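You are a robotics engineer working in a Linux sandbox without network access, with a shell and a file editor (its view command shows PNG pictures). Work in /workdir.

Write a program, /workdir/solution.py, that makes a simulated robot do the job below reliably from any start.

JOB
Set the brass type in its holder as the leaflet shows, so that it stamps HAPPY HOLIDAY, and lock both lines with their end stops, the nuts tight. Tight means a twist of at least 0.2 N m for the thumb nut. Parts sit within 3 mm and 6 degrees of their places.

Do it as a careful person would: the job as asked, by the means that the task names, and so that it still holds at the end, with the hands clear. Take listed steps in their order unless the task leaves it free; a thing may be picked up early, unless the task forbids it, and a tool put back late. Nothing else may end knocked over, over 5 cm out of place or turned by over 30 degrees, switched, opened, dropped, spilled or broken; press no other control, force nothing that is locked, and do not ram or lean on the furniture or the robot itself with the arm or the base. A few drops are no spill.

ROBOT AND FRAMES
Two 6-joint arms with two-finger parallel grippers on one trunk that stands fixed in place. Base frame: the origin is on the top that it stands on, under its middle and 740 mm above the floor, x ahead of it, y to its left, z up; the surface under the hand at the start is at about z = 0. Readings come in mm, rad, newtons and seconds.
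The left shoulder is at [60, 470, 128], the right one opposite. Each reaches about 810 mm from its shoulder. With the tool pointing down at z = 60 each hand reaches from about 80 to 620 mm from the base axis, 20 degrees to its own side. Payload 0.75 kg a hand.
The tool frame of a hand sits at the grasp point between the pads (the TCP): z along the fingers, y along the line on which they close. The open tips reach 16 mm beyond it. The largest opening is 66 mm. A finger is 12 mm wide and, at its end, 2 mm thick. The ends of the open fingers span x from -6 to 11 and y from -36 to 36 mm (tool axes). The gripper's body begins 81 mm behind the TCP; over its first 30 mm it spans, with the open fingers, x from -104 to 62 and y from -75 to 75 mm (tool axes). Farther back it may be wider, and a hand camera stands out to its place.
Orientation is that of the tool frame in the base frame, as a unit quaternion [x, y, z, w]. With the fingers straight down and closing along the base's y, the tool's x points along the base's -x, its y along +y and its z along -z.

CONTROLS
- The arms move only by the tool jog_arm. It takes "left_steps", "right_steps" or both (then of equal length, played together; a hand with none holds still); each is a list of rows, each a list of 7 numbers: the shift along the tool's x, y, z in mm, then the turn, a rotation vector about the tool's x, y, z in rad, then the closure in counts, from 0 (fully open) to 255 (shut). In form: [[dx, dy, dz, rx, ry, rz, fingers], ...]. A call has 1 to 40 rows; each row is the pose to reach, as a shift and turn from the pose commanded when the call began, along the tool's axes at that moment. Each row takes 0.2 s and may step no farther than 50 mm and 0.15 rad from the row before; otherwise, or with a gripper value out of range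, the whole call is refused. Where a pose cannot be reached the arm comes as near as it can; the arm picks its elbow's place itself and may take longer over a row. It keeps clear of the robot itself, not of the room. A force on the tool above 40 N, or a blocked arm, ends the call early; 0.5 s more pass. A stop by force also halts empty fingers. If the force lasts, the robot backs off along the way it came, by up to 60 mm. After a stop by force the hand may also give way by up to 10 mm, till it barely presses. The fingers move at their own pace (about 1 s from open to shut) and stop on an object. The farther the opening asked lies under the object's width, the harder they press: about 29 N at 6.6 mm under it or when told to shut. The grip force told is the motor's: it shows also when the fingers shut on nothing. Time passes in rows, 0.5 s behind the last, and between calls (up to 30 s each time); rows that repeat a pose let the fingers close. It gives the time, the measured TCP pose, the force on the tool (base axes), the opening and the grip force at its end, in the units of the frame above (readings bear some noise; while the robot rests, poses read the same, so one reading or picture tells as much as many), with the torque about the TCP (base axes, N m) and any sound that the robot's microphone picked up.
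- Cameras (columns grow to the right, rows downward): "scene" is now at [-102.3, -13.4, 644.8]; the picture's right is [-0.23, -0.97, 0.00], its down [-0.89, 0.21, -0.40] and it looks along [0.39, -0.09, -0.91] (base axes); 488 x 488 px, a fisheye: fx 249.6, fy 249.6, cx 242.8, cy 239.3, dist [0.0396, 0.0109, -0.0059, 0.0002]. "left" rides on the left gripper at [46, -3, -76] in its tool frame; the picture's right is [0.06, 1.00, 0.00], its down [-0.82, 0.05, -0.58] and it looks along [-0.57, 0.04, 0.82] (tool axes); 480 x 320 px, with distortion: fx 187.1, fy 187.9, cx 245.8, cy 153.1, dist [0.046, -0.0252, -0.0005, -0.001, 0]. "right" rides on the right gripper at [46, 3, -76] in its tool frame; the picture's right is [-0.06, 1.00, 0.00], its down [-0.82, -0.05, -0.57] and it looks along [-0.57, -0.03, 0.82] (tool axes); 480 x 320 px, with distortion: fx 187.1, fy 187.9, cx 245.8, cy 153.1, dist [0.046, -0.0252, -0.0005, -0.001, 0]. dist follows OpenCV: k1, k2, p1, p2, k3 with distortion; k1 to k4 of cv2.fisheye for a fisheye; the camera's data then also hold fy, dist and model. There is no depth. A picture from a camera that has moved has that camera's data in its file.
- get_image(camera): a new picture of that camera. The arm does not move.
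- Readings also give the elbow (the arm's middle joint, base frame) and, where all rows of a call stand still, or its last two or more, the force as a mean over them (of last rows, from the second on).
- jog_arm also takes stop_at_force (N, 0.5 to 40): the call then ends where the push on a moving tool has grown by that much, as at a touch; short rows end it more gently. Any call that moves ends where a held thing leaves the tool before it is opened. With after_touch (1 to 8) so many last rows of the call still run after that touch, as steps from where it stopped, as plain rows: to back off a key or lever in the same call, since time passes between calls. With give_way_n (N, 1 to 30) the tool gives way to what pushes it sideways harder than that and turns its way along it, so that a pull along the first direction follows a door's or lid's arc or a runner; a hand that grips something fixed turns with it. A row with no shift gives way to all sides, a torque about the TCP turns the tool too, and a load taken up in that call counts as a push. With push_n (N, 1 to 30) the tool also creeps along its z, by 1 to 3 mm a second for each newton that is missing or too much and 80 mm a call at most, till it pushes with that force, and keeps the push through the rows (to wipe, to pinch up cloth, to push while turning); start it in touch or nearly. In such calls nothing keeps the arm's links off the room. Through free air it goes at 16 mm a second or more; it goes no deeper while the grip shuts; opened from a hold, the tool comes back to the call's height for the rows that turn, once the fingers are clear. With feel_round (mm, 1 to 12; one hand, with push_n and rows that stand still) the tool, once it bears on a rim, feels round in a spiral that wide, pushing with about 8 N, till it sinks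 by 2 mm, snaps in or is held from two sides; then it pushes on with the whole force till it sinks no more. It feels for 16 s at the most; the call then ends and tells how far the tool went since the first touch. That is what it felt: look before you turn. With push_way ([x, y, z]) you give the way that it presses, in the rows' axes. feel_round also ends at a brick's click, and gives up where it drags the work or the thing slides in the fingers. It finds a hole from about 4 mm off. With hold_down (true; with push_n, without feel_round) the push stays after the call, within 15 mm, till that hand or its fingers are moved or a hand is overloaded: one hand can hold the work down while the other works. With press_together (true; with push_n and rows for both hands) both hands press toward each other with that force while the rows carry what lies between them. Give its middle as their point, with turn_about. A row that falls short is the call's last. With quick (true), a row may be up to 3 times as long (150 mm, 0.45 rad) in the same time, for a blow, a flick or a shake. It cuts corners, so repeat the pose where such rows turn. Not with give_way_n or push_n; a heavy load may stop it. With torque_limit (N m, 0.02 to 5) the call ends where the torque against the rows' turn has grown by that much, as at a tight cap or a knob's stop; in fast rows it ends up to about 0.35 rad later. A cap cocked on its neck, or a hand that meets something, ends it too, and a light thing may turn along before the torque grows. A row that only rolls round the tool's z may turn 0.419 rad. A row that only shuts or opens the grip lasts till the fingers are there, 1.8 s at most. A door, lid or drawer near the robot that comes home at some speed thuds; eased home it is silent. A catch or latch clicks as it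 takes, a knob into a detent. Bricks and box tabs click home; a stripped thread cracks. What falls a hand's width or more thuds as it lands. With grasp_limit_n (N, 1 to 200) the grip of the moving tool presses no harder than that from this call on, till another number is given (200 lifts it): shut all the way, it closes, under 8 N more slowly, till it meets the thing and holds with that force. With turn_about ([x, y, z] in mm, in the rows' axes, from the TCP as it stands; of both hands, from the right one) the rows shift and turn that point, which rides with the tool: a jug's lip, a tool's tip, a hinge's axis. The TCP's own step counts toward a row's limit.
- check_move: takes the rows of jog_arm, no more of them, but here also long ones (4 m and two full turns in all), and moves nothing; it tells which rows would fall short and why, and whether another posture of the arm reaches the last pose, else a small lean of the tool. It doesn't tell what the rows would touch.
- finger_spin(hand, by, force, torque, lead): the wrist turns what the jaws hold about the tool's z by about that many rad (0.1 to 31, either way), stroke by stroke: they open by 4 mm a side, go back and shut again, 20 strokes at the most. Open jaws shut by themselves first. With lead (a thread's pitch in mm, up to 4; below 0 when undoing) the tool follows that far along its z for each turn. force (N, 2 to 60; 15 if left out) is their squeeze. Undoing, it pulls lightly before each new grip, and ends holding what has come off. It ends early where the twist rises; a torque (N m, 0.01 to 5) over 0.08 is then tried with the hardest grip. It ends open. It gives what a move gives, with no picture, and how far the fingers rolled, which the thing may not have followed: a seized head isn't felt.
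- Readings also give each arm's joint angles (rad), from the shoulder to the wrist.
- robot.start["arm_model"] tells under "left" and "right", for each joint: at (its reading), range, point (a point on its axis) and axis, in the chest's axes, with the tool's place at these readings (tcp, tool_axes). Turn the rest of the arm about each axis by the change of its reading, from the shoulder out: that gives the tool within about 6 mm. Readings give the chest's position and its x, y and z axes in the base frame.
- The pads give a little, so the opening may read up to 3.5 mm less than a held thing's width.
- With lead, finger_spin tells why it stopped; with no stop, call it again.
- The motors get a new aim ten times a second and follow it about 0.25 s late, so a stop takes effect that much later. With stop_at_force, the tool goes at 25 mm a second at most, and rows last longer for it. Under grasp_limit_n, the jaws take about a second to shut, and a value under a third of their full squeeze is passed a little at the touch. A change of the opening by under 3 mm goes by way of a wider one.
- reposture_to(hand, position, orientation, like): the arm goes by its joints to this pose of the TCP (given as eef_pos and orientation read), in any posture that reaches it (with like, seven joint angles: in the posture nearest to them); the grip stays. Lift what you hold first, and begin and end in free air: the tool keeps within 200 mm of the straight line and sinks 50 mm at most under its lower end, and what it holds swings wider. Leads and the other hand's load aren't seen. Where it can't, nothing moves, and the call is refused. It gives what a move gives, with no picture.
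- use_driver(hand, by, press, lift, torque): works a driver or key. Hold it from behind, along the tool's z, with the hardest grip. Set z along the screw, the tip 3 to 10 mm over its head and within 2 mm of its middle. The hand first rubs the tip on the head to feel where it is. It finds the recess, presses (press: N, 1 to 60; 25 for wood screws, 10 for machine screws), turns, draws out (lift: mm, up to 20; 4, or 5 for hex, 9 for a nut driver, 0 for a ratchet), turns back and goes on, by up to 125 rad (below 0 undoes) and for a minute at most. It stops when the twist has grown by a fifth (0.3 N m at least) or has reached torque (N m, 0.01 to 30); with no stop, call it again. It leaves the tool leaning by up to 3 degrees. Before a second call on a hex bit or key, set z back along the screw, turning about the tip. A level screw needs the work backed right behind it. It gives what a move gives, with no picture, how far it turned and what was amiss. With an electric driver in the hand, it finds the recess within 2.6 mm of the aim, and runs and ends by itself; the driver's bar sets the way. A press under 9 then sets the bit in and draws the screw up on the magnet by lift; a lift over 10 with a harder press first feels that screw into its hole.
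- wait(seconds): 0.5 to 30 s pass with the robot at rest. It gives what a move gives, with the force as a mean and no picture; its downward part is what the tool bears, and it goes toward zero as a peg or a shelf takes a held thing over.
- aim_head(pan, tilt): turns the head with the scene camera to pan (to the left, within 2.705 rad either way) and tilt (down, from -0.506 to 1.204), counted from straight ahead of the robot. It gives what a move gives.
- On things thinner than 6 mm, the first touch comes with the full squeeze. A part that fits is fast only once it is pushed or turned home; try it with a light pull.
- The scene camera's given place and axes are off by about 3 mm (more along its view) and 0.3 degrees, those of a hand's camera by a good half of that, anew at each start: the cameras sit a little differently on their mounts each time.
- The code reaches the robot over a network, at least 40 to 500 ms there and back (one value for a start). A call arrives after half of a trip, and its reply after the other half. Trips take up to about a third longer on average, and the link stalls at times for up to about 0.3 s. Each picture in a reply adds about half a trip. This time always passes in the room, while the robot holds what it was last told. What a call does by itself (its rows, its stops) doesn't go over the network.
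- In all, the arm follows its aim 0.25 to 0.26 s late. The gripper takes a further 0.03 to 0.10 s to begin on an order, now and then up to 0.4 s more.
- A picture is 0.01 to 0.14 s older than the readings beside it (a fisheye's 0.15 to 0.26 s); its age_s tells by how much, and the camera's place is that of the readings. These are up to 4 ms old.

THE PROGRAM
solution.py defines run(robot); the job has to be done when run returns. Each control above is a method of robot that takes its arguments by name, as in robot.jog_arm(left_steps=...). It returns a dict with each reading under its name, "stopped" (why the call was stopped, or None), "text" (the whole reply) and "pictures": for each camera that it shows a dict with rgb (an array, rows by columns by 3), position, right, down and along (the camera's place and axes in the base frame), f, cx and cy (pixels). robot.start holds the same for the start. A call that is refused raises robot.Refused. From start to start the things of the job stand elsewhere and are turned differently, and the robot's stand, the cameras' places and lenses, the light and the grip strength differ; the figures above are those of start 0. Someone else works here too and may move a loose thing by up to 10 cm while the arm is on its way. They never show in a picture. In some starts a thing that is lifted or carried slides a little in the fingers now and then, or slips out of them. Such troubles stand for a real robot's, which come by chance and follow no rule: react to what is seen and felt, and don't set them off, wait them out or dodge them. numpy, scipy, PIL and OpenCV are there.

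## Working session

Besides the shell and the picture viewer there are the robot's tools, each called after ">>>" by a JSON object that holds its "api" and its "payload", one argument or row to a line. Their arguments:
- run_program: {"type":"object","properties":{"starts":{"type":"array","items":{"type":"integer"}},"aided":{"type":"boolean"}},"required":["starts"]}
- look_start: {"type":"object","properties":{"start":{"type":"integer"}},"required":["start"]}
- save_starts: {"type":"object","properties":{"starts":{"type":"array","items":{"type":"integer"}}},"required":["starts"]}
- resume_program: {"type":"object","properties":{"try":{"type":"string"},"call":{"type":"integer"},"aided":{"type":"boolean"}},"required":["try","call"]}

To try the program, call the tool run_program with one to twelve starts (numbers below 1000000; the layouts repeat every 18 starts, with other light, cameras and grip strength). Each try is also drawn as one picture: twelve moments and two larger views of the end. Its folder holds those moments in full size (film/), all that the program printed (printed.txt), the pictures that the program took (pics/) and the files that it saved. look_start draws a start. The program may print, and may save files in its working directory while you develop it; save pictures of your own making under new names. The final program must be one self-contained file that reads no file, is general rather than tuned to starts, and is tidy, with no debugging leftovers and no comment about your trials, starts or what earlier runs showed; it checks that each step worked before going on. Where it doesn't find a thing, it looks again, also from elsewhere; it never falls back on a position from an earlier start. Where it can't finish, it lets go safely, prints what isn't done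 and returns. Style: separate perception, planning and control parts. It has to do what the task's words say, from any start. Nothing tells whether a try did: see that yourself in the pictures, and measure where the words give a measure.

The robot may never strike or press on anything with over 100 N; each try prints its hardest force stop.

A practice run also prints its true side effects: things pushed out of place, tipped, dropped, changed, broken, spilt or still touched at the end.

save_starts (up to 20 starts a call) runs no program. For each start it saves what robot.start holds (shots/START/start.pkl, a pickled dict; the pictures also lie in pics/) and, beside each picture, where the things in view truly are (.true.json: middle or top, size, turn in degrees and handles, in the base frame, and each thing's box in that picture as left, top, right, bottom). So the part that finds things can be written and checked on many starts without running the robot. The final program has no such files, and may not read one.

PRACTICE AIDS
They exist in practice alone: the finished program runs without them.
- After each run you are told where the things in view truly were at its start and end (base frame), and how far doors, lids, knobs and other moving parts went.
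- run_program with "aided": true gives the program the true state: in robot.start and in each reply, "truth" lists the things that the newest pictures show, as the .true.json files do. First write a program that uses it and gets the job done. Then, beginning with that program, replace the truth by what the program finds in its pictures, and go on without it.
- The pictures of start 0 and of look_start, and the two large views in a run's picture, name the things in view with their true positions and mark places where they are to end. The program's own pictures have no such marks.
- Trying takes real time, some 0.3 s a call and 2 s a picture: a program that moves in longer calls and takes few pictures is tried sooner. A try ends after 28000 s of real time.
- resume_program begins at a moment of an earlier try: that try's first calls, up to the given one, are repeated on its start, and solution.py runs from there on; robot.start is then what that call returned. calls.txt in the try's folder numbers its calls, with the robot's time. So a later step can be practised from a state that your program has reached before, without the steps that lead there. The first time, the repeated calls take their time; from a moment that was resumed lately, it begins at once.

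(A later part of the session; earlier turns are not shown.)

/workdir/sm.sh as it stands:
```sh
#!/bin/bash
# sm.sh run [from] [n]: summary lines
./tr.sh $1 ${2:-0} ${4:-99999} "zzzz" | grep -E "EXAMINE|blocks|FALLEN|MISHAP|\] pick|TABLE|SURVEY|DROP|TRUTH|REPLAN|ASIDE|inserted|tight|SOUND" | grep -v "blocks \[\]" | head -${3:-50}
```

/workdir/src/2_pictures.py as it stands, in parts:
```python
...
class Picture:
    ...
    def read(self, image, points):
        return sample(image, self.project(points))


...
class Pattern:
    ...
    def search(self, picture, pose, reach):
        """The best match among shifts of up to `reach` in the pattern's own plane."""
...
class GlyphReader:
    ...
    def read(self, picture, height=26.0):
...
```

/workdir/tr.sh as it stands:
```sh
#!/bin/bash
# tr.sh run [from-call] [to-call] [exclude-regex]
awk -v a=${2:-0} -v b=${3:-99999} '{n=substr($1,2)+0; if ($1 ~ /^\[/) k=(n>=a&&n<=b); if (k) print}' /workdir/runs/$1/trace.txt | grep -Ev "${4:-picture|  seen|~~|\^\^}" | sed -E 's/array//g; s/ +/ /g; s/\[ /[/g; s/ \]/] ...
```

```bash
cd /workdir && cat t60.py; for s in 78 79 80 81 82 84; do echo == $s; grep -n "no way" runs/025_start$s/trace.txt | head -2; W=210 ./sm.sh 025_start$s 0 2000 | grep -B12 -m1 "no way" | cut -c1-210; done
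```

```text
import dev,glob,sys,numpy as np
from prog import *
def last(run,before=99999):
    n=max(k for k in (int(f.split('ck_')[1][:-4]) for f in glob.glob(f'runs/{run}/ck_*.pkl')) if k<=before)
    return dev.restore(f'runs/{run}/ck_{n}.pkl'),n
if __name__=='__main__':
    job,n=last('024_start70'); A,P=job.atlas,job.planner; print(n)
    print([(p.kind,p.state[:2].round()) for p in A.parts]); print([(p.kind,p.state[:2].round()) for p in A.unexplained()])
    side,part,grasp,_=job.setter.load; arm=job.setter.arm
    print(dev.ps(arm.pose),arm.joints,grasp.width,grasp.way,grasp.hold)
    print(P._spots(part,arm.pose[:3,3]))
    for pose in P.aside(side,part,grasp,arm.pose[:3,3]):
        print(dev.ps(pose), len(list(P.routes(side,arm.pose,aloft(tool_pose(pose,grasp)),arm.opening))))
== 78
715:[934 3064s] MISHAP no way to bring P to its place
728:[949 3105s] MISHAP no way to bring P to its place
[584 1962s] pick left block lying [440.2 71.1 14.] yaw 90 way 0 28 0 gap 7 cost 2.3 relay [440. 152. 13.6] yaw -90
[606 2023s] pick left P standing [444.7 147.2 23.] yaw 91 way 0 0 1 gap 7 cost 0.0 final
[632 2094s] inserted -0.3457159783417225
[643 2119s] TABLE parts ELHnNYYnD*OIssA unexplained [('block', ([194., 66.])), ('stop', ([595., -664.]))]
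[643 2119s] TRUTH [('p', [191.0, 64.0, 12.0], 180, 98.0)]
[661 2178s] blocks [('block', '[193.1 64.9 15.] yaw 9', ([24., 18.]))]
[681 2246s] FALLEN 5 [192.4 66.3 22.6] yaw 97 [13. 20.8 22.6] [1.08 1.08 1.1 1.12]
[681 2246s] EXAMINE [192.38 66.25 23. 0.]
[683 2246s] pick left block lying [192.4 66.3 22.6] yaw 97 way 0 0 2 gap 7 cost 0.0 relay [440. 100. 22.6] yaw -90
[706 2313s] pick right block lying [440. 100. 22.6] yaw -90 way 0 36 0 gap 7 cost 3.0 relay [440. 78.8 12.8] yaw 90
[741 2424s] TABLE parts ELHnNYYnD*OIssAn unexplained []
[741 2424s] TRUTH [('p', [441.0, 91.0, 8.0], 90, 74.0)]
[934 3064s] MISHAP no way to bring P to its place
== 79
692:[978 3304s] MISHAP no way to bring P to its place
705:[992 3355s] MISHAP no way to bring P to its place
[623 1955s] TABLE parts LIDn*NYYOHEnss unexplained [('block', ([258., -26.])), ('stop', ([585., -619.]))]
[623 1955s] TRUTH [('p', [280.0, 29.0, 8.0], 90, 80.0), ('i', [273.0, 54.0, 5.0], 90, -156.0), ('a', [255.0, -30.0, 9.0], 90, -84.0)]
[641 2024s] blocks [('block', '[253. -29.2 15.] yaw 90', ([25., 24.])), ('block', '[274.8 28.2 15.] yaw 90', ([32., 30.]))]
[658 2082s] FALLEN 5 [252.5 -28.6 16.8] yaw -91 [20.7 22. 16.8] [0.68 1.29 1.27 1.29]
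[658 2082s] EXAMINE [252.5 -28.63 23. 0.]
[663 2096s] pick right block lying [252.5 -28.6 16.8] yaw -91 way 0 36 0 gap 7 cost 3.0 relay [267.4 -112.8 14.1] yaw 120
[694 2178s] TABLE parts LIDn*NYYOHEnssA unexplained []
[694 2178s] TRUTH [('p', [280.0, 29.0, 8.0], 90, 80.0), ('i', [273.0, 54.0, 5.0], 90, -156.0)]
[716 2275s] blocks [('block', '[271. 52.9 15.] yaw -61', ([38., 25.]))]
[731 2333s] EXAMINE [270.99 52.87 23. -1.07]
[978 3304s] blocks [('block', '[621.8 571.2 15.] yaw 90', ([37., 17.]))]
[978 3304s] EXAMINE [621.75 571.25 23. 1.57]
[978 3304s] MISHAP no way to bring P to its place
== 80
868:[1244 4060s] MISHAP no way to bring P to its place
881:[1262 4119s] MISHAP no way to bring P to its place
[897 2840s] TRUTH [('a', [146.0, -188.0, 9.0], 90, -88.0), ('p', [140.0, 104.0, 8.0], 90, -57.0)]
[909 2882s] blocks [('block', '[143.4 -183. 15.] yaw 36', ([24., 13.]))]
[927 2941s] FALLEN 5 [146.4 -187.9 17.6] yaw 120 [20.6 21.5 17.6] [0.54 1.15 1.18 1.13]
[927 2941s] EXAMINE [156. -190. 23. 0.]
[975 3116s] blocks [('block', '[145.6 -187.5 15.] yaw 32', ([27., 25.]))]
[986 3152s] blocks [('block', '[146.5 -187.4 15.] yaw 30', ([24., 24.]))]
[1004 3210s] FALLEN 5 [146.7 -187.7 17.6] yaw 120 [20.3 21.7 17.6] [0.54 1.16 1.18 1.14]
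[1004 3210s] EXAMINE [146.75 -187.66 23. 0.55]
[1009 3227s] pick right block lying [146.7 -187.7 17.6] yaw 120 way 90 0 0 gap 7 cost 0.0 relay [400. -60. 17.6] yaw -60
[1030 3290s] pick right block lying [400. -60. 17.6] yaw -60 way 0 36 0 gap 7 cost 3.0 relay [400. -75.6 14.1] yaw 90
[1057 3359s] TABLE parts EHDONYIYn*nssLnA unexplained []
[1057 3359s] TRUTH [('p', [140.0, 104.0, 8.0], 90, -57.0)]
[1244 4060s] MISHAP no way to bring P to its place
== 81
585:[753 2460s] MISHAP no way to bring P to its place
598:[768 2512s] MISHAP no way to bring P to its place
[368 1174s] pick left block lying [513.8 339.3 15.1] yaw 110 way 0 36 0 gap 7 cost 3.0 relay [473.5 411.2 14.2] yaw -60
[390 1238s] pick left P standing [476.4 408.1 23.] yaw 120 way 0 0 1 gap 7 cost 0.0 final
[415 1302s] inserted -0.6175011265826669
[426 1326s] TABLE parts DLEONYYsHnIn*s unexplained [('block', ([452., -38.])), ('block', ([214., -12.]))]
[426 1326s] TRUTH [('a', [446.0, -41.0, 9.0], 90, -171.0), ('p', [217.0, -17.0, 8.0], 90, -71.0)]
[449 1428s] blocks [('block', '[448. -43.5 17.5] yaw 90', ([26., 24.]))]
[461 1484s] FALLEN 4 [448.6 -44.5 16.7] yaw 90 [22.4 21.2 14.2] [0.65 1.67 1.2 nan]
[461 1484s] EXAMINE [448.63 -44.52 25.5 0.]
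[462 1484s] pick right block lying [448.6 -44.5 16.7] yaw 90 way 180 0 0 gap 7 cost 1.5 relay [180. 40. 14.2] yaw -120
[492 1563s] pick left block lying [180. 40. 14.2] yaw -120 way 180 -42 0 gap 7 cost 3.5 relay [186. 50.4 14.5] yaw -120
[520 1628s] TABLE parts DLEOsHnIn*sA unexplained [('block', ([360., -70.])), ('block', ([424., -66.])), ('block', ([214., -12.])), ('block', ([394., -12.]))]
[520 1628s] TRUTH [('p', [217.0, -17.0, 8.0], 90, -72.0), ('y', [424.0, -71.0, 19.0], 3, 1.0), ('y', [395.0, -17.0, 20.0], 3, 4.0)]
[753 2460s] MISHAP no way to bring P to its place
== 82
589:[790 2338s] MISHAP no way to bring P to its place
603:[804 2382s] MISHAP no way to bring P to its place
[401 1207s] pick right block lying [199.9 -42. 15.5] yaw -60 way 0 36 0 gap 7 cost 3.0 relay [166.7 -11.7 13.5] yaw 120
[424 1259s] pick right P standing [165.3 -3.5 23.] yaw -61 way 180 0 1 gap 7 cost 0.0 final
[449 1305s] inserted -1.2385832026023103
[460 1326s] TABLE parts LnNYYOsDnI*sHn unexplained [('block', ([150., -114.]))]
[460 1326s] TRUTH [('a', [146.0, -112.0, 9.0], 90, -15.0), ('p', [418.0, 176.0, 15.0], 79, 90.0)]
[472 1366s] blocks [('block', '[143.4 -111.7 15.] yaw 79', ([24., 24.]))]
[494 1438s] FALLEN 5 [144.8 -111.6 18.1] yaw 170 [18.5 20.8 18.1] [0.46 1.03 1.04 0.89]
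[494 1438s] EXAMINE [144.84 -111.63 23. 0.]
[496 1438s] pick right block lying [144.8 -111.6 18.1] yaw 170 way 0 0 0 gap 7 cost 0.0 relay [220. -60. 18.1] yaw 60
[524 1500s] pick left block lying [220. -60. 18.1] yaw 60 way 180 -42 0 gap 7 cost 3.5 relay [188.1 -6. 13.3] yaw -120
[552 1566s] TABLE parts LnNYYOsDI*sHnA unexplained [('block', ([242., -92.]))]
[552 1566s] TRUTH [('p', [418.0, 176.0, 15.0], 79, 90.0)]
[790 2338s] MISHAP no way to bring P to its place
== 84
268:[352 1155s] MISHAP no way to bring P to its place
1088:[1443 4717s] MISHAP no way to bring H to its place
[257 804s] TABLE parts EHYNYnDLnI*OPss unexplained [('block', ([360., 46.])), ('block', ([344., 140.]))]
[257 804s] TRUTH [('a', [346.0, 42.0, 25.0], 91, -47.0), ('p', [330.0, 133.0, 26.0], 90, -174.0)]
[273 876s] blocks [('block', '[344.8 41.8 25.] yaw -45', ([27., 25.]))]
[276 892s] blocks [('block', '[327.5 132.6 25.] yaw 56', ([26., 24.]))]
[278 899s] blocks [('block', '[345. 42.7 30.] yaw -45', ([28., 23.]))]
[293 965s] FALLEN 5 [346. 41.8 31.5] yaw -144 [20.7 18.3 16.5] [0.53 1.02 1.11 0.89]
[293 965s] EXAMINE [346.04 41.83 38. 0.]
[295 974s] blocks [('block', '[329.3 133.7 30.] yaw -36', ([23., 23.]))]
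[311 1054s] FALLEN 5 [328.6 132.8 32.9] yaw -34 [19.5 20.5 17.9] [0.52 1.03 1.06 0.99]
[311 1054s] EXAMINE [328.61 132.79 38. 0.]
[312 1054s] pick left block lying [328.6 132.8 32.9] yaw -34 way 0 0 0 gap 6 ROUGH 0 tips 20 cost 1.2 relay [220. -20. 17.9] yaw -60
[331 1096s] pick left block lying [346. 41.8 31.5] yaw -144 way 0 0 0 gap 6 ROUGH 0 tips 19 cost 1.2 relay [240. -60. 16.5] yaw -60
[352 1155s] MISHAP no way to bring P to its place
```

```bash
cd /workdir && cat src/4_atlas.py src/3_table.py
```

```text
# =============================================================================
# Perception: where everything is, and where the arms truly are
# =============================================================================

@dataclass(eq=False)
class Part:
    """A thing that rests level: x, y, the height of its top, and its yaw."""
    kind: str
    state: np.ndarray
    size: tuple = None
    posture: str = "standing"
    prior: np.ndarray = None
    doubt: np.ndarray = None
    views: list = field(default_factory=list)

    def __post_init__(self):
        self.state = np.array(self.state, float)
        self.size = self.size or SIZE.get(self.kind)

    @classmethod
    def at(cls, kind, pose, **more):
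        return cls(kind, [*pose[:3, 3], yaw_of(pose)], **more)

    @property
    def pose(self):
        return level(*self.state)

    def covers(self, other):
        return depth_within(self.pose, self.size, other.state[:3]) > -3


SURE_RANGE = 190.0  # from farther off, a calibrated camera does not name new parts

Sighting = namedtuple("Sighting", "side joints mark place seen weights")


class Atlas:
    """Fits the things' poses and the arms' reading errors to all that the hands' cameras saw.

    An arm's errors are the offsets of its six joints and the shift and turn of its camera.
    """

    ERROR_DOUBT = np.r_[np.radians([1, 1, 1, 3, 3, 3]), [1.3] * 3, np.radians([0.2] * 3)]

    def __init__(self, chains):
        self.chains = chains
        self.reader = GlyphReader()
        self.clear()

    def clear(self):
        self.errors = {side: np.zeros(12) for side in SIDES}
        self.table = self.holder = self.leaflet = None
        self.hints = []
        self.parts = []
        self.seated = {}
        self.marks = []
        self.sightings = []
        self.covariance = np.diag(np.tile(self.ERROR_DOUBT, 2) ** 2)

    def offsets(self, side):
        return self.errors[side][:6]

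    def take_table(self, table):
        """Takes in a view from the head: forgets parts that are gone, and notes unknown things."""
        self.table = table
        if table.leaflet is not None:
            self.leaflet = table.leaflet
        if self.holder is None:
            self.holder = Part.at("holder", table.holder)
            self._add_mark(self.holder, (6, 6, 0.1, 0.03))
        self.parts = [part for part in self.parts if part.posture == "standing" and any(
            apart(part.state, pose[:3, 3]) < 22 for _, pose in table.things)]
        self.hints = []
        for kind, pose in table.things:
            if not self.is_seated(pose[:3, 3], 10):
                self.expect(kind, pose)

    def is_seated(self, point, margin=3.0):
        return any(depth_within(part.pose, part.size, point) > -margin
                   for part in self.seated.values())

    def on_holder(self, point, margin=0.0):
        plate = self.holder.pose @ frame((PLATE_MIDDLE, 0, 0))
        return bool(depth_within(plate, PLATE_SIZE, point[:3]) > -margin)

    def known(self, without=None):
        """The loose and the seated parts, less a thing under whichever name it was entered."""
        loose = [part for part in self.parts if not (without and without.covers(part))]
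        return loose + list(self.seated.values())

    def is_printed(self, pose):
        """Whether something seen is only a picture in the leaflet."""
        x, y, _ = carry(inverse(self.leaflet), pose[:3, 3])
        return x > 5 and abs(y) < LEAFLET_WIDTH / 2 + 5

    def unexplained(self):
        """The things in the head's view for which no part is known."""
        hints, parts = list(self.hints), list(self.parts)
        for hint, part in sorted(itertools.product(hints, parts),
                                 key=lambda pair: apart(pair[0].state, pair[1].state)):
            if hint in hints and part in parts and apart(hint.state, part.state) < 24:
                hints.remove(hint)
                parts.remove(part)
        return hints

    def add(self, part, keep=()):
        """Enters a part, instead of any that was thought to be in its place."""
        self.parts = [other for other in self.parts
                      if other in keep or apart(other.state, part.state) > 16] + [part]

    def forget(self, part):
        self.parts = [other for other in self.parts if not part.covers(other)]
        hint = min(self.hints, key=lambda hint: apart(hint.state, part.state), default=None)
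        if hint and apart(hint.state, part.state) < 24:
            self.hints.remove(hint)

    def doubt(self, part):
        """A part was not seen where it should be; its place is worth another look."""
        if part in self.parts:
            self.forget(part)
            self.expect(part.kind, part.pose)

    def expect(self, kind, pose):
        """Notes that something should show near a pose."""
        kind = rough_kind(kind)
        top = self.ground(pose[:3, 3])[0] + SIZE[kind][2]
        self.hints.append(Part(kind, [*pose[:2, 3], top, yaw_of(pose)]))

    def ground(self, point):
        """The height of what lies under a point, and its doubt."""
        if self.on_holder(point, 3.0):
            return (PLATE_TOP + RAIL_TOP) / 2, 3.0
        inside = max((depth_within(*tray, point[:3]) for tray in self.table.trays), default=-np.inf)
        if -12 < inside < 18:
            return TRAY_FLOOR / 2, 3.0
        return TRAY_FLOOR * (inside > 0), 0.3

    def camera_pose(self, side, joints):
        errors, chain = self.errors[side], self.chains[side]
        return (chain.pose(joints + errors[:6]) @ frame(errors[6:9]) @ chain.mount
                @ frame(rotation=turn_matrix(errors[9:])))

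    def correct(self, picture):
        picture.pose = self.camera_pose(picture.side, picture.joints)

    def absorb(self, picture):
        """Takes in a hand camera's picture, and returns the loose parts that it shows."""
        self.correct(picture)
        glyphs = [match for match in self.reader.read(picture)
                  if not self.is_seated(match.pose[:3, 3]) and not self.is_printed(match.pose)]
        seen = self._enter(picture, glyphs)
        hardware = []
        for thing in [part for part in self.parts if part in self.marks] + self.unexplained():
            kind = {"block": "nut"}.get(thing.kind, thing.kind)
            pose = level(*thing.state[:2], self.ground(thing.state)[0] + SIZE[kind][2],
                         thing.state[3])
            if (kind in ("nut", "stop") and picture.range_to(pose[:3, 3]) < 200
                    and picture.shows(pose[None, :3, 3])):
                match = (find_nut(picture, pose, 15) if kind == "nut" else
                         find_stop(picture, pose, 15, self.on_holder(thing.state)))
                if match and not self.is_seated(match.pose[:3, 3]) and all(
                        apart(match.pose[:3, 3], other.pose[:3, 3]) > 15
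                        for other in hardware + glyphs):
                    hardware.append(match)
        seen += self._enter(picture, hardware)
        self.parts = [part for part in self.parts
                      if part.posture == "lying" or not self.is_seated(part.state[:3], 0)]
        self.absorb_words(picture)
        return seen

    def _enter(self, picture, matches):
        """Ties each match to the part that it fits, or to a new part."""
        seen, matches = [], [(match, self._sighting(picture, match)) for match in matches]
        for match, sighting in sorted(matches, key=lambda pair: sum(
                part.kind == pair[0].kind for part in self.parts)):
            known = [(self._surprise(sighting._replace(mark=part)), index, part)
                     for index, part in enumerate(self.parts)
                     if part.kind == match.kind and part in self.marks and part not in seen]
            if known and min(known)[0] < 5.0:
                part = min(known)[2]
                if part.kind in TWINS and self._spread(sighting._replace(mark=part)) > 9:
                    continue
            elif picture.range_to(match.pose[:3, 3]) > SURE_RANGE and self.words_seen(picture.side):
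                continue
            else:
                part = Part.at(match.kind, self.camera_pose(picture.side, picture.joints)
                               @ sighting.seen)
                self.add(part, keep=seen)
                self._add_mark(part, (100, 100, 3, 1))
            self.sightings.append(sighting._replace(mark=part))
            seen.append(part)
            if known and self._spread(sighting._replace(mark=part)) > 3:
                self._solve()
        if matches:
            self._solve()
            self.correct(picture)
        return seen

    def absorb_words(self, picture):
        middle = np.array([-RAIL_LENGTH / 2, 0, RAIL_TOP])
        probe = self._sighting(picture, Match("holder", self.holder.pose @ frame(middle), 1))
        reach = np.clip(4 * self._spread(probe._replace(mark=self.holder, place=middle)), 2.5, 25)
        words = find_words(picture, self.holder.pose, round(reach * 2) / 2)
        self.sightings += [self._sighting(picture, match)._replace(mark=self.holder, place=place)
                           for place, match in words]
        if words:
            self._solve()
            self.correct(picture)

    def words_seen(self, side):
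        return sum(each.mark is self.holder and each.side == side for each in self.sightings)

    def _add_mark(self, part, doubt):
        part.prior, part.doubt = part.state.copy(), np.array(doubt, float)
        self.marks.append(part)
        self.covariance = np.pad(self.covariance, (0, 4))
        self.covariance[-4:, -4:] = np.diag(part.doubt ** 2)

    @staticmethod
    def _sighting(picture, match):
        """A match in the camera's frame, weighted across the ray, along it and in yaw."""
        seen = inverse(picture.pose) @ match.pose
        distance = np.linalg.norm(seen[:3, 3])
        ray = seen[:3, 3] / distance
        across = np.cross((0, 1, 0), ray)
        across /= np.linalg.norm(across)
        sideways = np.hypot(0.3 * distance / picture.focal[0], 0.15)
        is_type = match.kind in TYPE_WIDTH
        weights = np.zeros((4, 4))
        weights[:3, :3] = [across / sideways, np.cross(ray, across) / sideways,
                           ray * is_type / (0.025 * distance)]
        if is_type or match.kind == "stop":
            weights[3, 3] = 1 / np.radians(5 if match.kind == "O" else 1.5)
        return Sighting(picture.side, picture.joints, None, np.zeros(3), seen, weights)

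    def _linearised(self, sighting):
        """A sighting's weighted misfit, its slopes, and the unknowns that these belong to."""
        side, mark = sighting.side, sighting.mark
        tool, points, axes = self.chains[side].links(sighting.joints + self.offsets(side))
        camera = self.camera_pose(side, sighting.joints)
        place = carry(mark.pose, sighting.place)
        x, y, z = local = carry(inverse(camera), place)
        lever = place - mark.state[:3]
        to_camera = camera[:3, :3].T
        slopes = np.zeros((4, 16))
        slopes[:3, :6] = -to_camera @ np.cross(axes, place - points).T
        slopes[:3, 6:9] = -to_camera @ tool[:3, :3]
        slopes[:3, 9:12] = [[0, -z, y], [z, 0, -x], [-y, x, 0]]
        slopes[:3, 12:15] = to_camera
        slopes[:3, 15] = to_camera @ (-lever[1], lever[0], 0)
        slopes[3, :6], slopes[3, 9:12], slopes[3, 15] = -axes[:, 2], -camera[2, :3], 1
        period = np.pi if mark.kind in SAME_WHEN_TURNED else 2 * np.pi
        misfit = np.r_[local - sighting.seen[:3, 3],
                       wrap(mark.state[3] - yaw_of(camera @ sighting.seen), period)]
        unknowns = np.r_[12 * SIDES.index(side) + np.arange(12),
                         24 + 4 * self.marks.index(mark) + np.arange(4)]
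        return sighting.weights @ misfit, sighting.weights @ slopes, unknowns

    def _surprise(self, sighting):
        """How many standard deviations a sighting lies from what was expected."""
        misfit, slopes, unknowns = self._linearised(sighting)
        expected = slopes @ self.covariance[np.ix_(unknowns, unknowns)] @ slopes.T + 2 * np.eye(4)
        return np.sqrt(misfit @ np.linalg.solve(expected, misfit))

    def _spread(self, sighting):
        """How far from its expected place a mark may show, as a standard deviation."""
        _, slopes, unknowns = self._linearised(sighting)
        slopes = slopes[:2] / np.linalg.norm(sighting.weights[0])
        return np.sqrt(np.trace(slopes @ self.covariance[np.ix_(unknowns, unknowns)] @ slopes.T))

    def _solve(self):
        for part in self.parts:
            if part in self.marks:
                height, part.doubt[2] = self.ground(part.state)
                part.prior[2] = height + part.size[2]
        doubt = np.concatenate([self.ERROR_DOUBT] * 2 + [mark.doubt for mark in self.marks])
        prior = np.concatenate([np.zeros(24)] + [mark.prior for mark in self.marks])
        for iteration in range(8):
            state = np.concatenate([*self.errors.values()] + [mark.state for mark in self.marks])
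            normal, gradient = np.diag(doubt ** -2), (state - prior) / doubt ** 2
            for index, sighting in enumerate(self.sightings):
                misfit, slopes, unknowns = self._linearised(sighting)
                fresh = iteration == 0 and index >= len(self.sightings) - 12
                weight = 1.0 if fresh else 1 / (1 + misfit @ misfit / 16)
                normal[np.ix_(unknowns, unknowns)] += weight * slopes.T @ slopes
                gradient[unknowns] += weight * slopes.T @ misfit
            self.covariance = np.linalg.inv(normal)
            step = -self.covariance @ gradient
            state += step
            self.errors = dict(zip(SIDES, state[:24].reshape(2, 12)))
            for mark, values in zip(self.marks, state[24:].reshape(-1, 4)):
                mark.state = values
            if np.abs(step[:24] / doubt[:24]).max() < 0.05 and np.abs(step[24:]).max() < 3:
                break
# =============================================================================
# Perception: the whole table, from the head's camera
# =============================================================================

class TableView:
    """What the head's camera shows, drawn as a map: holder, trays, leaflet and loose things."""

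    CELL, HEIGHT = 2.0, 9.0
    MIDDLE, HALF = (300.0, 0.0), (500.0, 800.0)

    def __init__(self, picture):
        self.points = grid(*self.HALF, self.CELL) + (*self.MIDDLE, self.HEIGHT)
        rgb = picture.read(picture.rgb, self.points)
        near = np.hypot(self.points[..., 0] - 250, self.points[..., 1]) < 400
        rgb *= TABLE_COLOUR / np.median(rgb[near & (rgb[..., 1] > 1.2 * rgb[..., 0])], 0)
        red, green, blue = np.moveaxis(np.log(rgb), -1, 0)
        self.light = green - np.log(TABLE_COLOUR[1])
        self.yellow = cv2.GaussianBlur((red + green) / 2 - blue, (0, 0), 1.5)
        self.bare = (red - green < -0.3) & (self.yellow < 0.2)
        self.grey = (red - green > -0.3) & (self.yellow < 0.2)
        self.holder = self._holder()
        wood = opened(self.yellow > 0.22, 33)
        self.trays = [(raised(pose, -self.HEIGHT), size)
                      for pose, size in rectangles(self.points, wood)
                      if 170 < size[0] < 240 and 105 < size[1] < 160]
        self.on_holder = self._cells([] if self.holder is None else
                                     [(self.holder @ frame((PLATE_MIDDLE, 0, 0)), PLATE_SIZE)], 4)
        self.on_trays = self._cells(self.trays, 2)
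        self.clutter = opened(~(self.bare | self.on_holder | self.on_trays), 27)
        self.leaflet = self._leaflet(picture.pose[:3, 3])
        self.bystanders = [(pose, size) for pose, size in rectangles(self.points, self.clutter)
                           if size[0] < 280 and pose[0, 3] > 400]
        ground = cv2.blur(np.float32(self.bare | self.on_holder | self.on_trays), (41, 41))
        self.on_table = (ground > 0.45) & ~grown(self.clutter, 7)
        for x, y, _, radius in ROBOT_BODY:
            self.on_table &= np.hypot(self.points[..., 0] - x, self.points[..., 1] - y) > radius - 8
        self.things = [(kind, pose) for kind, pose in self._brass() + self._stops()
                       if self.in_reach(pose[:3, 3])]

    @staticmethod
    def in_reach(point):
        """Whether a hand gets there. Beside and behind the arms' bases it does not."""
        x, y = point[0], abs(point[1])
        widest = 380 if x < 0 else 470 if x < 185 else 680
        return x > -150 and y < widest and 100 < from_arm_base(point)[0] < 720

    def _cells(self, outlines, margin):
        cells = np.zeros(self.light.shape, bool)
        for pose, size in outlines:
            cells |= depth_within(pose, size, self.points) > -margin
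        return cells

    def _holder(self):
        plate = ~self.bare & (self.yellow < 0.2) & (self.light > -0.75)
        for pose, size in rectangles(self.points, opened(closed(plate, 19) & ~self.bare, 31)):
            if np.all(np.abs(size - PLATE_SIZE) < 22):
                yaw = wrap(yaw_of(pose) + np.pi / 2, np.pi) - np.pi / 2
                return level(*pose[:2, 3], 0, yaw) @ frame((-PLATE_MIDDLE, 0, 0))
        return None

    def _leaflet(self, eye):
        """The middle of the leaflet's foot, with x pointing into it."""
        white = self.grey & (self.light > 0.1) & (self.points[..., 0] > 200)
        cells = max(regions(self.clutter), key=lambda cells: white[cells[:, 1], cells[:, 0]].sum())
        rows = np.unique(cells[:, 1])
        front = self.points[rows, [cells[cells[:, 1] == row, 0].min() for row in rows]]
        x, y = (eye + (front - eye) * eye[2] / (eye[2] - self.HEIGHT))[:, :2].T
        lines = [np.polyfit(y[[first, first + 60]], x[[first, first + 60]], 1)
                 for first in range(0, len(y) - 60, 5)]
        foot = max((np.abs(np.polyval(line, y) - x) < 5 for line in lines), key=np.sum, default=[])
        if np.sum(foot) * self.CELL < 0.6 * LEAFLET_WIDTH:
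            return None
        line = np.polyfit(y[foot], x[foot], 1)
        middle = (y[foot].min() + y[foot].max()) / 2
        return level(np.polyval(line, middle), middle, 0, -np.arctan(line[0]))

    def _brass(self):
        """Blocks of brass: type or nuts, which a hand's camera has yet to tell apart."""
        wood = np.median(self.yellow[self.on_trays]) if self.trays else 0
        excess = np.maximum(self.yellow - np.where(self.on_trays, wood, 0.05), 0)
        excess = cv2.GaussianBlur(np.float32(excess), (0, 0), 2.5)
        peaks = (excess > 0.12) & (excess >= cv2.dilate(excess, disc(17))) & self.on_table
        return [("block", frame((*point[:2], 0))) for point in self.points[peaks]]

    def _stops(self):
        """Dark bars. One that stands on its edge mirrors the table and is not grey."""
        found = []
        for tint, limit in ((self.grey, -0.55), (self.grey, -0.4), (self.grey, -0.25),
                            (self.yellow < 0.2, -0.75), (self.yellow < 0.2, -0.4)):
            dark = tint & (self.light < np.where(self.on_holder, -0.6, limit))
            dark = opened(closed(dark & self.on_table, 5), 5 if tint is not self.grey else 7)
            for pose, size in rectangles(self.points, dark):
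                if (56 < size[0] < 90 and 10 < size[1] < 40
                        and all(apart(pose[:3, 3], other[:3, 3]) > 20 for other in found)):
                    found.append(pose)
        return [("stop", pose) for pose in found]

    def cover(self, point):
        """Notes that the table is not bare at a point."""
        self.bare &= np.linalg.norm(self.points[..., :2] - point[:2], axis=-1) > 10

    def bare_spots(self, radius):
        """Points of the table, well away from its edges, with nothing on it within a radius."""
        room = cv2.distanceTransform(np.uint8(~opened(~self.bare, 5)), cv2.DIST_L2, 5) * self.CELL
        spots = self.points[::10, ::10, :2][room[::10, ::10] > radius]
        return spots[np.all(np.abs(spots - (270, 0)) < (250, 450), axis=1)]
```

```bash
cd /workdir && cat tr.sh; ./tr.sh 025_start78 700 790 "zzzz" | cut -c1-220 | head -70; echo; sed -n '/^def stuff/,$p' src/2_pictures.py
```

```text
#!/bin/bash
# tr.sh run [from-call] [to-call] [exclude-regex]
awk -v a=${2:-0} -v b=${3:-99999} '{n=substr($1,2)+0; if ($1 ~ /^\[/) k=(n>=a&&n<=b); if (k) print}' /workdir/runs/$1/trace.txt | grep -Ev "${4:-picture|  seen|~~|\^\^}" | sed -E 's/array//g; s/ +/ /g; s/\[ /[/g; s/ \]/]/g; s/miss\(holder axes\)/miss/' | cut -c1-${W:-190}
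[704 2302s] picture left [442.6 100.9 86.1] yaw 90
[704 2302s] seen parts 16 unexpl 1 words 46 off [0.27 -0.1 -0.06 -1.31 -0.06 -1.47] [-0.55 0.09 -1.64] holder [320.87 22.83] -90.23
[704 2302s] === checkpoint 4 P
[706 2313s] pick right block lying [440. 100. 22.6] yaw -90 way 0 36 0 gap 7 cost 3.0 relay [440. 78.8 12.8] yaw 90
[709 2325s] picture right [438.8 90.7 88.4] yaw 90
[709 2325s] seen parts 16 unexpl 1 words 18 off [-1.64 -0.01 0.24 4.32 0.6 2.67] [-0.93 1.64 0.88] holder [320.87 22.83] -90.23
[711 2330s] go z 45.4 miss [-1.17 1.34 2.82] [0.22 -0.24 -0.11] F [-6.7, -8.7, -2.0] op 34.9
[713 2335s] settle [1.34 1.17 2.82] -> [-0.52 0.49 0.94] [-0.13 0.21 0.1] n 2
[714 2337s] go z 18.7 miss [-1.33 -0.17 5.38] [0.39 -0.16 0.3] F [7.2, 8.5, -1.8] op 34.9
[719 2347s] settle [-0.17 1.33 5.38] -> [0.36 0.68 1.28] [-0.06 0.14 0.03] n 5
[720 2348s] held opening 21.0 hold-plan [1.32 0. -0.49] [0. -0.03 0.]
[723 2364s] picture right [439.9 85.7 77.4] yaw -90
[723 2364s] seen parts 15 unexpl 1 words 19 off [-1.64 -0.04 0.29 4.33 0.58 2.67] [-0.88 1.73 0.97] holder [320.79 22.79] -90.23
[724 2368s] go z 27.7 miss [-1.6 1.71 6.32] [0.71 -0.35 0.15] F [-4.6, -7.0, -2.1] op 21.0
[725 2370s] go z 19.7 miss [0.01 -1.23 -0.01] [-0.08 0.03 0.31] F [6.9, 6.6, -0.2] op 21.0
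[730 2378s] picture right [442.4 85.4 81.8] yaw -90
[730 2378s] seen parts 15 unexpl 2 words 19 off [-1.64 -0.04 0.29 4.33 0.58 2.67] [-0.88 1.73 0.97] holder [320.79 22.79] -90.23
[730 2378s] === checkpoint 4 P
[734 2399s] picture left [430.2 92.7 92.] yaw 120
[734 2399s] mark nut -0.18 None
[734 2399s] seen parts 15 unexpl 2 words 46 off [0.26 -0.1 -0.06 -1.31 -0.06 -1.47] [-0.55 0.09 -1.65] holder [320.79 22.79] -90.23
[737 2411s] picture left [440.5 77.9 91.1] yaw -120
[737 2411s] mark nut 0.61 (([2.84, -3.58]), '0.0')
[737 2411s] seen (nut) parts 16 unexpl 1 words 46 off [0.26 -0.1 -0.06 -1.31 -0.06 -1.47] [-0.55 0.09 -1.65] holder [320.79 22.79] -90.23
[741 2424s] TABLE parts ELHnNYYnD*OIssAn unexplained []
[741 2424s] TRUTH [('p', [441.0, 91.0, 8.0], 90, 74.0)]
[743 2431s] picture left [471.1 437.9 90.2] yaw 180
[743 2431s] seen A parts 16 unexpl 0 words 46 off [0.26 -0.11 -0.02 -1.34 -0.1 -1.45] [-0.59 0.1 -1.77] holder [320.73 22.72] -90.23
[743 2431s] blocks []
[745 2434s] picture left [363.3 438.8 85.4] yaw -180
[745 2434s] seen A parts 16 unexpl 0 words 46 off [0.26 -0.11 -0.02 -1.35 -0.1 -1.45] [-0.6 0.09 -1.77] holder [320.72 22.72] -90.23
[745 2434s] blocks []
[747 2441s] picture left [460.8 309.9 87.7] yaw 120
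[747 2441s] seen E parts 16 unexpl 0 words 46 off [0.26 -0.11 -0.03 -1.35 -0.1 -1.45] [-0.6 0.09 -1.77] holder [320.72 22.72] -90.23
[747 2441s] blocks []
[749 2445s] picture left [361.1 318.2 85.8] yaw 150
[749 2445s] seen L parts 16 unexpl 0 words 46 off [0.26 -0.09 -0.05 -1.34 -0.09 -1.47] [-0.62 0.08 -1.78] holder [320.73 22.62] -90.23
[749 2445s] blocks []
[751 2450s] picture left [472. 550.6 87.7] yaw -180
[751 2450s] seen parts 16 unexpl 0 words 46 off [0.26 -0.09 -0.05 -1.34 -0.09 -1.47] [-0.62 0.08 -1.78] holder [320.73 22.62] -90.23
[751 2450s] blocks []
[753 2456s] picture left [561.9 462. 86.3] yaw -90
[753 2456s] seen A parts 16 unexpl 0 words 46 off [0.25 -0.1 -0.04 -1.33 -0.11 -1.47] [-0.59 0.14 -1.69] holder [320.77 22.61] -90.23
[753 2456s] blocks []
[755 2462s] picture left [361.2 560.6 89.3] yaw -150
[755 2462s] seen parts 16 unexpl 0 words 46 off [0.25 -0.1 -0.04 -1.33 -0.11 -1.47] [-0.59 0.14 -1.69] holder [320.77 22.61] -90.23
[755 2462s] blocks []
[757 2468s] picture left [560.2 350.8 88.6] yaw -90
[757 2468s] seen parts 16 unexpl 0 words 46 off [0.25 -0.1 -0.04 -1.33 -0.11 -1.47] [-0.59 0.14 -1.69] holder [320.77 22.61] -90.23
[757 2468s] blocks []
[760 2477s] picture left [254.5 439.6 87.3] yaw 180
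[760 2477s] seen H parts 16 unexpl 0 words 46 off [0.25 -0.1 -0.05 -1.33 -0.1 -1.47] [-0.6 0.13 -1.71] holder [320.75 22.58] -90.23
[760 2477s] blocks []
[764 2489s] picture left [438.9 201.7 88.2] yaw 60
[764 2489s] seen E parts 16 unexpl 0 words 46 off [0.25 -0.08 -0.07 -1.33 -0.1 -1.49] [-0.63 0.14 -1.73] holder [320.78 22.52] -90.23
[764 2489s] blocks []
[767 2497s] picture left [250.8 318.2 87.] yaw 150
[767 2497s] seen H parts 16 unexpl 0 words 46 off [0.25 -0.08 -0.07 -1.34 -0.11 -1.48] [-0.62 0.22 -1.66] holder [320.81 22.41] -90.23
[767 2497s] blocks []
[770 2502s] picture left [359.3 208.6 89.2] yaw 150
[770 2502s] seen E parts 16 unexpl 0 words 46 off [0.24 -0.08 -0.09 -1.34 -0.12 -1.49] [-0.61 0.24 -1.6] holder [320.84 22.31] -90.23
[770 2502s] blocks []
[773 2509s] picture left [249.9 561.6 86.3] yaw -150
[773 2509s] seen H parts 16 unexpl 0 words 46 off [0.24 -0.06 -0.11 -1.34 -0.12 -1.5] [-0.64 0.2 -1.63] holder [320.85 22.22] -90.24
[773 2509s] blocks []
[776 2518s] picture left [547.8 238.6 88.] yaw -60
[776 2518s] seen parts 16 unexpl 0 words 46 off [0.24 -0.06 -0.11 -1.34 -0.12 -1.5] [-0.64 0.2 -1.63] holder [320.85 22.22] -90.24
[776 2518s] blocks []
[779 2534s] picture left [242.3 200.3 89.2] yaw 120
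[779 2534s] seen EL parts 16 unexpl 0 words 46 off [0.24 -0.06 -0.12 -1.34 -0.12 -1.49] [-0.65 0.26 -1.61] holder [320.86 22.17] -90.24

def stuff(picture, kind, point, known):
    """How surely each pixel shows a stop's dark steel, or a block's brass, from -1 to 1.

    The fingers and the known parts count neither way, but for brass in front of a known stop.
    """
    red, green, blue = np.moveaxis(np.log(picture.rgb), -1, 0)
    yellow = (red + green) / 2 - blue
    if kind == "stop":
        dark = np.median(picture.read(green, point + ring(50))) - green
        grey = np.minimum(0.25 - np.abs(yellow), 0.17 - np.abs(green - red))
        likeness = np.maximum(np.minimum(grey, dark - 0.3), dark - 0.9)
    else:
        likeness = np.maximum(yellow - 0.7, np.minimum(yellow - 0.35, 3 * (green - red + 0.1)))
    likeness = np.clip(np.float32(8 * likeness), -1, 1)
    hand, tool = hand_outline(picture.opening)[:, :3], picture.pose @ inverse(picture.mount)
    solids = [carry(tool, hand[(hand[:, 2] > -50) & (sign * hand[:, 1] > 0)]) for sign in (-1, 1)]
    hidden = np.zeros((2, *likeness.shape), np.uint8)
    solids = [(corners, False) for corners in solids]
    solids += [(box_corners(raised(part.pose, 1.5), np.add(part.size, 3)),
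                (kind, part.kind) == ("block", "stop"))
               for part in known if apart(part.state, point) < 130]
    for corners, is_unlike in solids:
        hull = cv2.convexHull(np.int32(picture.project(corners).round()))
        cv2.fillConvexPoly(hidden[int(is_unlike)], hull, 1)
    return likeness * ((hidden[0] == 0) & ((hidden[1] == 0) | (likeness > 0)))


def find_outlines(picture, kind, point, known):
    """The rectangles round unknown stops or blocks near a point, the nearest first."""
    points = point + grid(70, 70, 0.5)
    mask = opened(closed(picture.read(stuff(picture, kind, point, known), points) > 0, 5), 13)
    least, most = (45, 95) if kind == "stop" else (14, 45)
    return sorted(((pose, size) for pose, size in rectangles(points, mask)
                   if least < size[0] < most and picture.shows(pose[None, :3, 3])),
                  key=lambda outline: apart(outline[0][:3, 3], point))


def fit_box(pictures, kind, outline, floor, known):
    """The pose and size of the box on a floor that best covers a thing in all pictures."""
    pose, size = outline
    row_sums = [np.cumsum(stuff(picture, kind, pose[:3, 3], known), 1) for picture in pictures]
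    shares = np.linspace(0.02, 0.98, 25)[:, None, None]

    def box(values):
        x, y, height, turn, length, width = values
        return level(x, y, floor + height, turn / size[0]), np.array([length, width, height])

    def uncovered(values):
        total = 0.0
        for picture, sums in zip(pictures, row_sums):
            hull = cv2.convexHull(np.float32(picture.project(box_corners(*box(values)))))[:, 0]
            edges = np.roll(hull, -1, 0) - hull
            total -= sample(sums, hull + shares * edges - (0.5, 0)).mean(0) @ edges[:, 1]
        return total

    guesses = np.array([[*pose[:2, 3], 16, (yaw_of(pose) + turn) * size[0], *size]
                        for turn in (0, -0.4, 0.4)])
    fits = [minimize(uncovered, guess, method="Nelder-Mead", options={
        "initial_simplex": guess + 4 * np.eye(7, 6), "xatol": 0.1, "fatol": 1})
        for guess in guesses]
    return box(min(fits, key=lambda fit: fit.fun).x)


def yellowness(pictures, pose, size):
    """How yellow a box's side toward its x is, in the picture that faces it best, if any does."""
    side = pose @ frame((size[0] / 2, 0, -size[2] / 2), rot("y", np.pi / 2))

    def facing(picture):
        return carry(inverse(side), picture.pose[:3, 3])[2] / picture.range_to(side[:3, 3])

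    picture = max(pictures, key=facing)
    points = carry(side, grid(max(size[2] / 2 - 2.5, 1), max(size[1] / 2 - 2.5, 1), 0.5))
    red, green, blue = np.log(picture.read(picture.rgb, points)).T
    return np.median((red + green) / 2 - blue) if facing(picture) > 0.35 else np.nan


def find_fallen(pictures, kind, outline, floor, known):
    """A fallen part's pose and size, or None if what is there has the wrong size.

    A block's x points to its glyph, which is its least yellow side. If none shows on a high
    block, which is then upside down or a nut on its rim, x points across it.
    """
    pose, size = fit_box(pictures, kind, outline, floor, known)
    least, most = (50, 90) if kind == "stop" else (12, 45)
    if size.min() < 6 or not least < size[:2].max() < most:
        return None
    sizes = size, size[[1, 0, 2]]
    turned = [(pose @ level(0, 0, 0, turn * np.pi / 2), sizes[turn % 2]) for turn in range(4)]
    if kind == "stop":
        return max(turned, key=lambda box: box[1][0])
    yellow = np.array([yellowness(pictures, *box) for box in turned])
    plainness = np.nan_to_num(yellow / np.nanmax([*yellow, 1.1]), nan=0.76)
    plainness += [box[1][0] < 17 for box in turned]
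    if plainness.min() < 0.74 or size[2] < 19:
        return turned[plainness.argmin()]
    return min(turned, key=lambda box: box[1][0])
```

```bash
cd /workdir && sed -n '/^def find_stop/,/^def stuff/p' src/2_pictures.py; cat dev.py | head -70
```

```text
def find_stop(picture, pose, reach, on_steel=False):
    """A stop that lies within `reach` of a pose, or None."""
    pattern = STOPS[on_steel]
    turned = [pattern.search(picture, pose @ level(0, 0, 0, yaw), reach)
              for yaw in np.radians((-14, -7, 0, 7, 14))]
    match = pattern.fit(picture, max(turned, key=lambda match: match.score).pose, free=(0, 1, 5))
    good = match.score > (0.52 if on_steel else 0.78)
    return match if good and picture.shows(box_corners(match.pose, (74, 25, 0))) else None


def find_nut(picture, pose, reach):
    """A nut that lies within `reach` of a pose, or None."""
    for pattern in NUTS:
        match = pattern.fit(picture, pattern.search(picture, pose, reach).pose, free=(0, 1))
        red, _, blue = picture.read(picture.rgb, carry(match.pose, ring(8))).T
        brass_or_glare = np.all((red > 1.5 * blue) | (red > 0.85 * picture.rgb.max()))
        if (match.score > 0.85 and brass_or_glare and picture.shows(pattern.outline(match.pose))
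                and find_mark(picture, "nut", match.pose) is not None):
            return match
    return None


def find_mark(picture, kind, pose, free=(0, 1)):
    """How a part's glyph or hole lies from where a pose has it, or None if it is not near."""
    if kind in HOLES:
        face = np.median(picture.read(picture.rgb, carry(pose, ring(7))), 0)
        picture.channel["unlike"] = np.minimum(
            np.linalg.norm(np.log(picture.rgb / face), axis=-1), 0.6)
    pattern, least = (HOLES[kind], 0.6) if kind in HOLES else (GLYPHS[kind], 0.82)
    match = pattern.fit(picture, pattern.search(picture, pose, 5).pose, free)
    return inverse(pose) @ match.pose if match.score > least else None


def find_words(picture, holder, reach):
    """The holder's words that a picture shows, as (place in the holder's frame, match)."""
    found = []
    for pattern, place in WORDS:
        pose = holder @ frame(place)
        if picture.range_to(pose[:3, 3]) < 190 and picture.shows(pattern.outline(pose)):
            match = pattern.fit(picture, pattern.search(picture, pose, reach).pose, free=(0, 1))
            if match.score > 0.7 and picture.shows(pattern.outline(match.pose)):
                found.append((place, match))
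    shifts = np.array([match.pose[:3, 3] - carry(holder, place) for place, match in found])
    agreeing = [word for word, shift in zip(found, shifts)
                if np.sum(np.linalg.norm(shifts - shift, axis=1) < 2.0) > 1]
    return found if reach < 4 else agreeing


# =============================================================================
# Perception: parts that have fallen over
# =============================================================================

def stuff(picture, kind, point, known):
"""Development wrapper: traces to trace.txt, checkpoints for resume_program."""
import sys, os, pickle, time, traceback, json, importlib.util
import numpy as np
np.set_printoptions(suppress=True, linewidth=200, precision=2)
spec = importlib.util.spec_from_file_location('prog', '/workdir/prog.py'); prog = importlib.util.module_from_spec(spec); sys.modules['prog'] = prog; spec.loader.exec_module(prog)
from prog import *
F = None; R = None; T0 = time.time(); CAP = float(open('/workdir/cap.txt').read())
def T(*a):
    print('[%d %.0fs]' % (R.n, R.t), *a, file=F, flush=True)
class Proxy:
    def __init__(s, robot): s.r = robot; s.n = 0; s.t = 0; s.start = robot.start; s.Refused = robot.Refused; s.truth = None
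    def __getattr__(s, name):
        f = getattr(s.r, name)
        def call(**kw):
            if time.time() - T0 > CAP: raise SystemExit('dev time cap')
            s.n += 1
            rep = f(**kw); s.t = rep.get('time_s', s.t); s.last = rep
            if rep.get('truth'): s.truth = rep['truth']
            if rep.get('stopped') or name in ('finger_spin',): T('REPLY', name, rep['stopped'], '|', ' / '.join(l for l in rep['text'].split('\n') if not l.startswith(('left', 'right', 'chest', 'head', 'time'))))
            elif 'sound' in rep.get('text', '') or 'heard' in rep.get('text', ''): T('SOUND', [l for l in rep['text'].split('\n') if 'sound' in l or 'heard' in l])
            return rep
        return call
def wrapm(cls, name, before=None, after=None):
    if not hasattr(cls, name): return
    f = getattr(cls, name)
    def g(*a, **k):
        c = before(*a, **k) if before else None
        r = f(*a, **k)
        if after: after(r, c, *a, **k)
        return r
    setattr(cls, name, g)
def d(R_): return np.degrees(turn_vector(R_))
def ps(P): return '%s yaw %.0f' % (P[:3, 3].round(1), np.degrees(yaw_of(P)))
def _robots(job, robot):
    job.scout.robot = robot
    for a in job.scout.arms.values(): a.robot = robot
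def checkpoint(job, tag):
    saved = job.scout.robot; rd = job.atlas.reader; job.atlas.reader = None; _robots(job, None)
    tb = job.atlas.table
    if not hasattr(tb, 'file'):
        tb.file = os.path.abspath('table_%d.pkl' % R.n); pickle.dump(tb, open(tb.file, 'wb'))
    job.atlas.table = tb.file
    pickle.dump(job, open('ck_%d.pkl' % R.n, 'wb'))
    job.atlas.reader = rd; job.atlas.table = tb; _robots(job, saved)
    T('=== checkpoint', tag)
def restore(path, robot=None):
    job = pickle.load(open(path, 'rb')); job.atlas.reader = GlyphReader(); job.atlas.table = pickle.load(open(job.atlas.table, 'rb'))
    _robots(job, robot)
    return job
def install():
    exec(open('/workdir/hooks.py').read(), globals())
def run(robot):
    global F, R
    F = open('trace.txt', 'w'); R = Proxy(robot); install(); t0 = time.time()
    cfg = json.load(open('/workdir/resume.json')) if os.path.exists('/workdir/resume.json') else {}
    try:
        if robot.start.get('time_s', 0) > 1 and cfg:
            import shutil; shutil.copy('/workdir/runs/%s/start.pkl' % cfg['try'], 'start.pkl')
            R.n = cfg['call']; job = restore('/workdir/runs/%s/ck_%d.pkl' % (cfg['try'], cfg['call']), R)
            globals().update(job=job, robot=R); exec(cfg.get('code', 'job.work(); job.finish()'), globals())
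        else:
            pickle.dump(robot.start, open('start.pkl', 'wb')); prog.run(R)
    except BaseException:
        T(traceback.format_exc()); print(traceback.format_exc().strip().split(chr(10))[-1][:200])
    print('calls', R.n, 'sim %.0f' % R.t, 'real %.0f' % (time.time() - t0))
```

```bash
cd /workdir && echo 80; grep -n "mark nut" runs/025_start80/trace.txt | sed -E 's/array//g; s/ +/ /g' | cut -c1-80 | awk '$5>0.4' | head -40; echo 81; ./tr.sh 025_start81 520 600 "picture|~~|\^\^|go z|settle" | sed -E 's/ words .*//' | cut -c1-200 | head -40
```

```text
80
32:[56 232s] mark nut 0.91 (([ 0.17, -0.47]), '0.0')
39:[68 264s] mark nut 0.83 (([-0.09, -0.09]), '0.0')
242:[343 1044s] mark nut 0.44 None
267:[376 1170s] mark nut 0.57 None
456:[634 2024s] mark nut 0.50 None
460:[640 2048s] mark nut 0.85 (([0.01, 1.24]), '0.0')
492:[680 2151s] mark nut 0.88 (([-0.15, 0.42]), '0.0')
500:[690 2176s] mark nut 0.95 (([ 0.69, -0.1 ]), '0.0')
505:[697 2190s] mark nut 0.93 (([0.14, 0.02]), '0.0')
528:[737 2305s] mark nut 0.43 None
531:[744 2328s] mark nut 0.51 None
548:[773 2434s] mark nut 0.46 None
551:[780 2458s] mark nut 0.57 None
580:[830 2610s] mark nut 0.61 (([2.3 , 1.19]), '0.0')
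618:[886 2804s] mark nut 0.47 None
626:[901 2852s] mark nut 0.55 None
683:[978 3121s] mark nut 0.55 None
701:[1004 3210s] mark nut 0.42 None
738:[1061 3374s] mark nut 0.89 (([0.11, 0.06]), '0.0')
81
[520 1628s] TABLE parts DLEOsHnIn*sA unexplained [('block', ([360., -70.])), ('block', ([424., -66.])), ('block', ([214., -12.])), ('block', ([394., -12.]))]
[520 1628s] TRUTH [('p', [217.0, -17.0, 8.0], 90, -72.0), ('y', [424.0, -71.0, 19.0], 3, 1.0), ('y', [395.0, -17.0, 20.0], 3, 4.0)]
[522 1638s] seen NY parts 14 unexpl 2
[524 1643s] seen NY* parts 15 unexpl 1
[527 1650s] mark nut 0.66 (([2.88, 0.68]), '0.0')
[527 1650s] seen (nut) parts 16 unexpl 0
[531 1670s] seen DL parts 16 unexpl 0
[531 1670s] blocks []
[533 1677s] seen L parts 16 unexpl 0
[533 1677s] blocks []
[535 1687s] seen EDL parts 16 unexpl 0
[535 1687s] blocks []
[538 1699s] seen D parts 16 unexpl 0
[538 1699s] blocks []
[541 1711s] seen EL parts 16 unexpl 0
[541 1711s] blocks []
[543 1717s] seen parts 16 unexpl 0
[543 1717s] blocks []
[545 1720s] seen H parts 16 unexpl 0
[545 1720s] blocks []
[548 1733s] seen parts 16 unexpl 0
[548 1733s] blocks []
[552 1755s] seen parts 16 unexpl 0
[552 1755s] blocks []
[554 1762s] seen Y parts 16 unexpl 0
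[554 1762s] blocks []
[557 1768s] seen E(stop) parts 16 unexpl 0
[557 1768s] blocks []
[560 1773s] seen parts 16 unexpl 0
[560 1773s] blocks []
[562 1780s] seen parts 16 unexpl 0
[562 1780s] blocks []
[565 1784s] seen parts 16 unexpl 0
[565 1784s] blocks []
[568 1788s] seen parts 16 unexpl 0
[568 1788s] blocks []
[570 1797s] seen parts 16 unexpl 0
[570 1797s] blocks []
[574 1813s] seen I(stop) parts 16 unexpl 0
[574 1813s] blocks []
```

```bash
cd /workdir && cat > t63.py <<'E'
import glob,re,numpy as np
rows=[]
for f in sorted(glob.glob('runs/02[0-5]_*/trace.txt')):
    L=open(f).read().split('\n')
    for i,l in enumerate(L):
        m=re.search(r'mark nut (-?[\d.]+) \(array\(\[\s*(-?[\d.]+)\s*,\s*(-?[\d.]+)',l)
        if m and any('(nut)' in x and x.split(']')[0]==l.split(']')[0] for x in L[i+1:i+4]):
            rows.append((float(m[1]),np.hypot(float(m[2]),float(m[3])),f[5:-10],l.split()[0]))
a=np.array([r[:2] for r in rows]); print(len(a))
print(np.histogram(a[:,0],np.arange(.6,1.01,.04))); print(np.histogram(a[:,1],np.arange(0,5,.4)))
for r in sorted(rows):
    if r[0]<.76 or r[1]>1.7: print('%.2f %.1f'%r[:2],*r[2:])
E
python3 t63.py; grep -n "find_mark\|find_nut" hooks.py | head
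```

```text
885
(array([  4,   3,   1,   2,   2,  12, 115, 360, 351,  35]), array([0.6 , 0.64, 0.68, 0.72, 0.76, 0.8 , 0.84, 0.88, 0.92, 0.96, 1.  ]))
(array([564, 298,  12,   5,   1,   0,   1,   1,   0,   2,   0,   1]), array([0. , 0.4, 0.8, 1.2, 1.6, 2. , 2.4, 2.8, 3.2, 3.6, 4. , 4.4, 4.8]))
0.61 1.7 025_start84 [897
0.61 2.6 025_start80 [830
0.61 3.9 025_start82 [314
0.61 4.6 025_start78 [737
0.65 0.4 022_start14 [482
0.66 3.0 025_start81 [527
0.67 3.8 025_start78 [785
0.71 0.7 024_start68 [1321
0.75 0.3 021_start9 [72
29:wrapm(prog, 'find_mark', after=lambda m, c, pic, kind, *a: T('  mark', kind, '%.2f' % Pattern.last, None if m is None else (m[:2, 3], '%.1f' % np.degrees(yaw_of(m)))))
```

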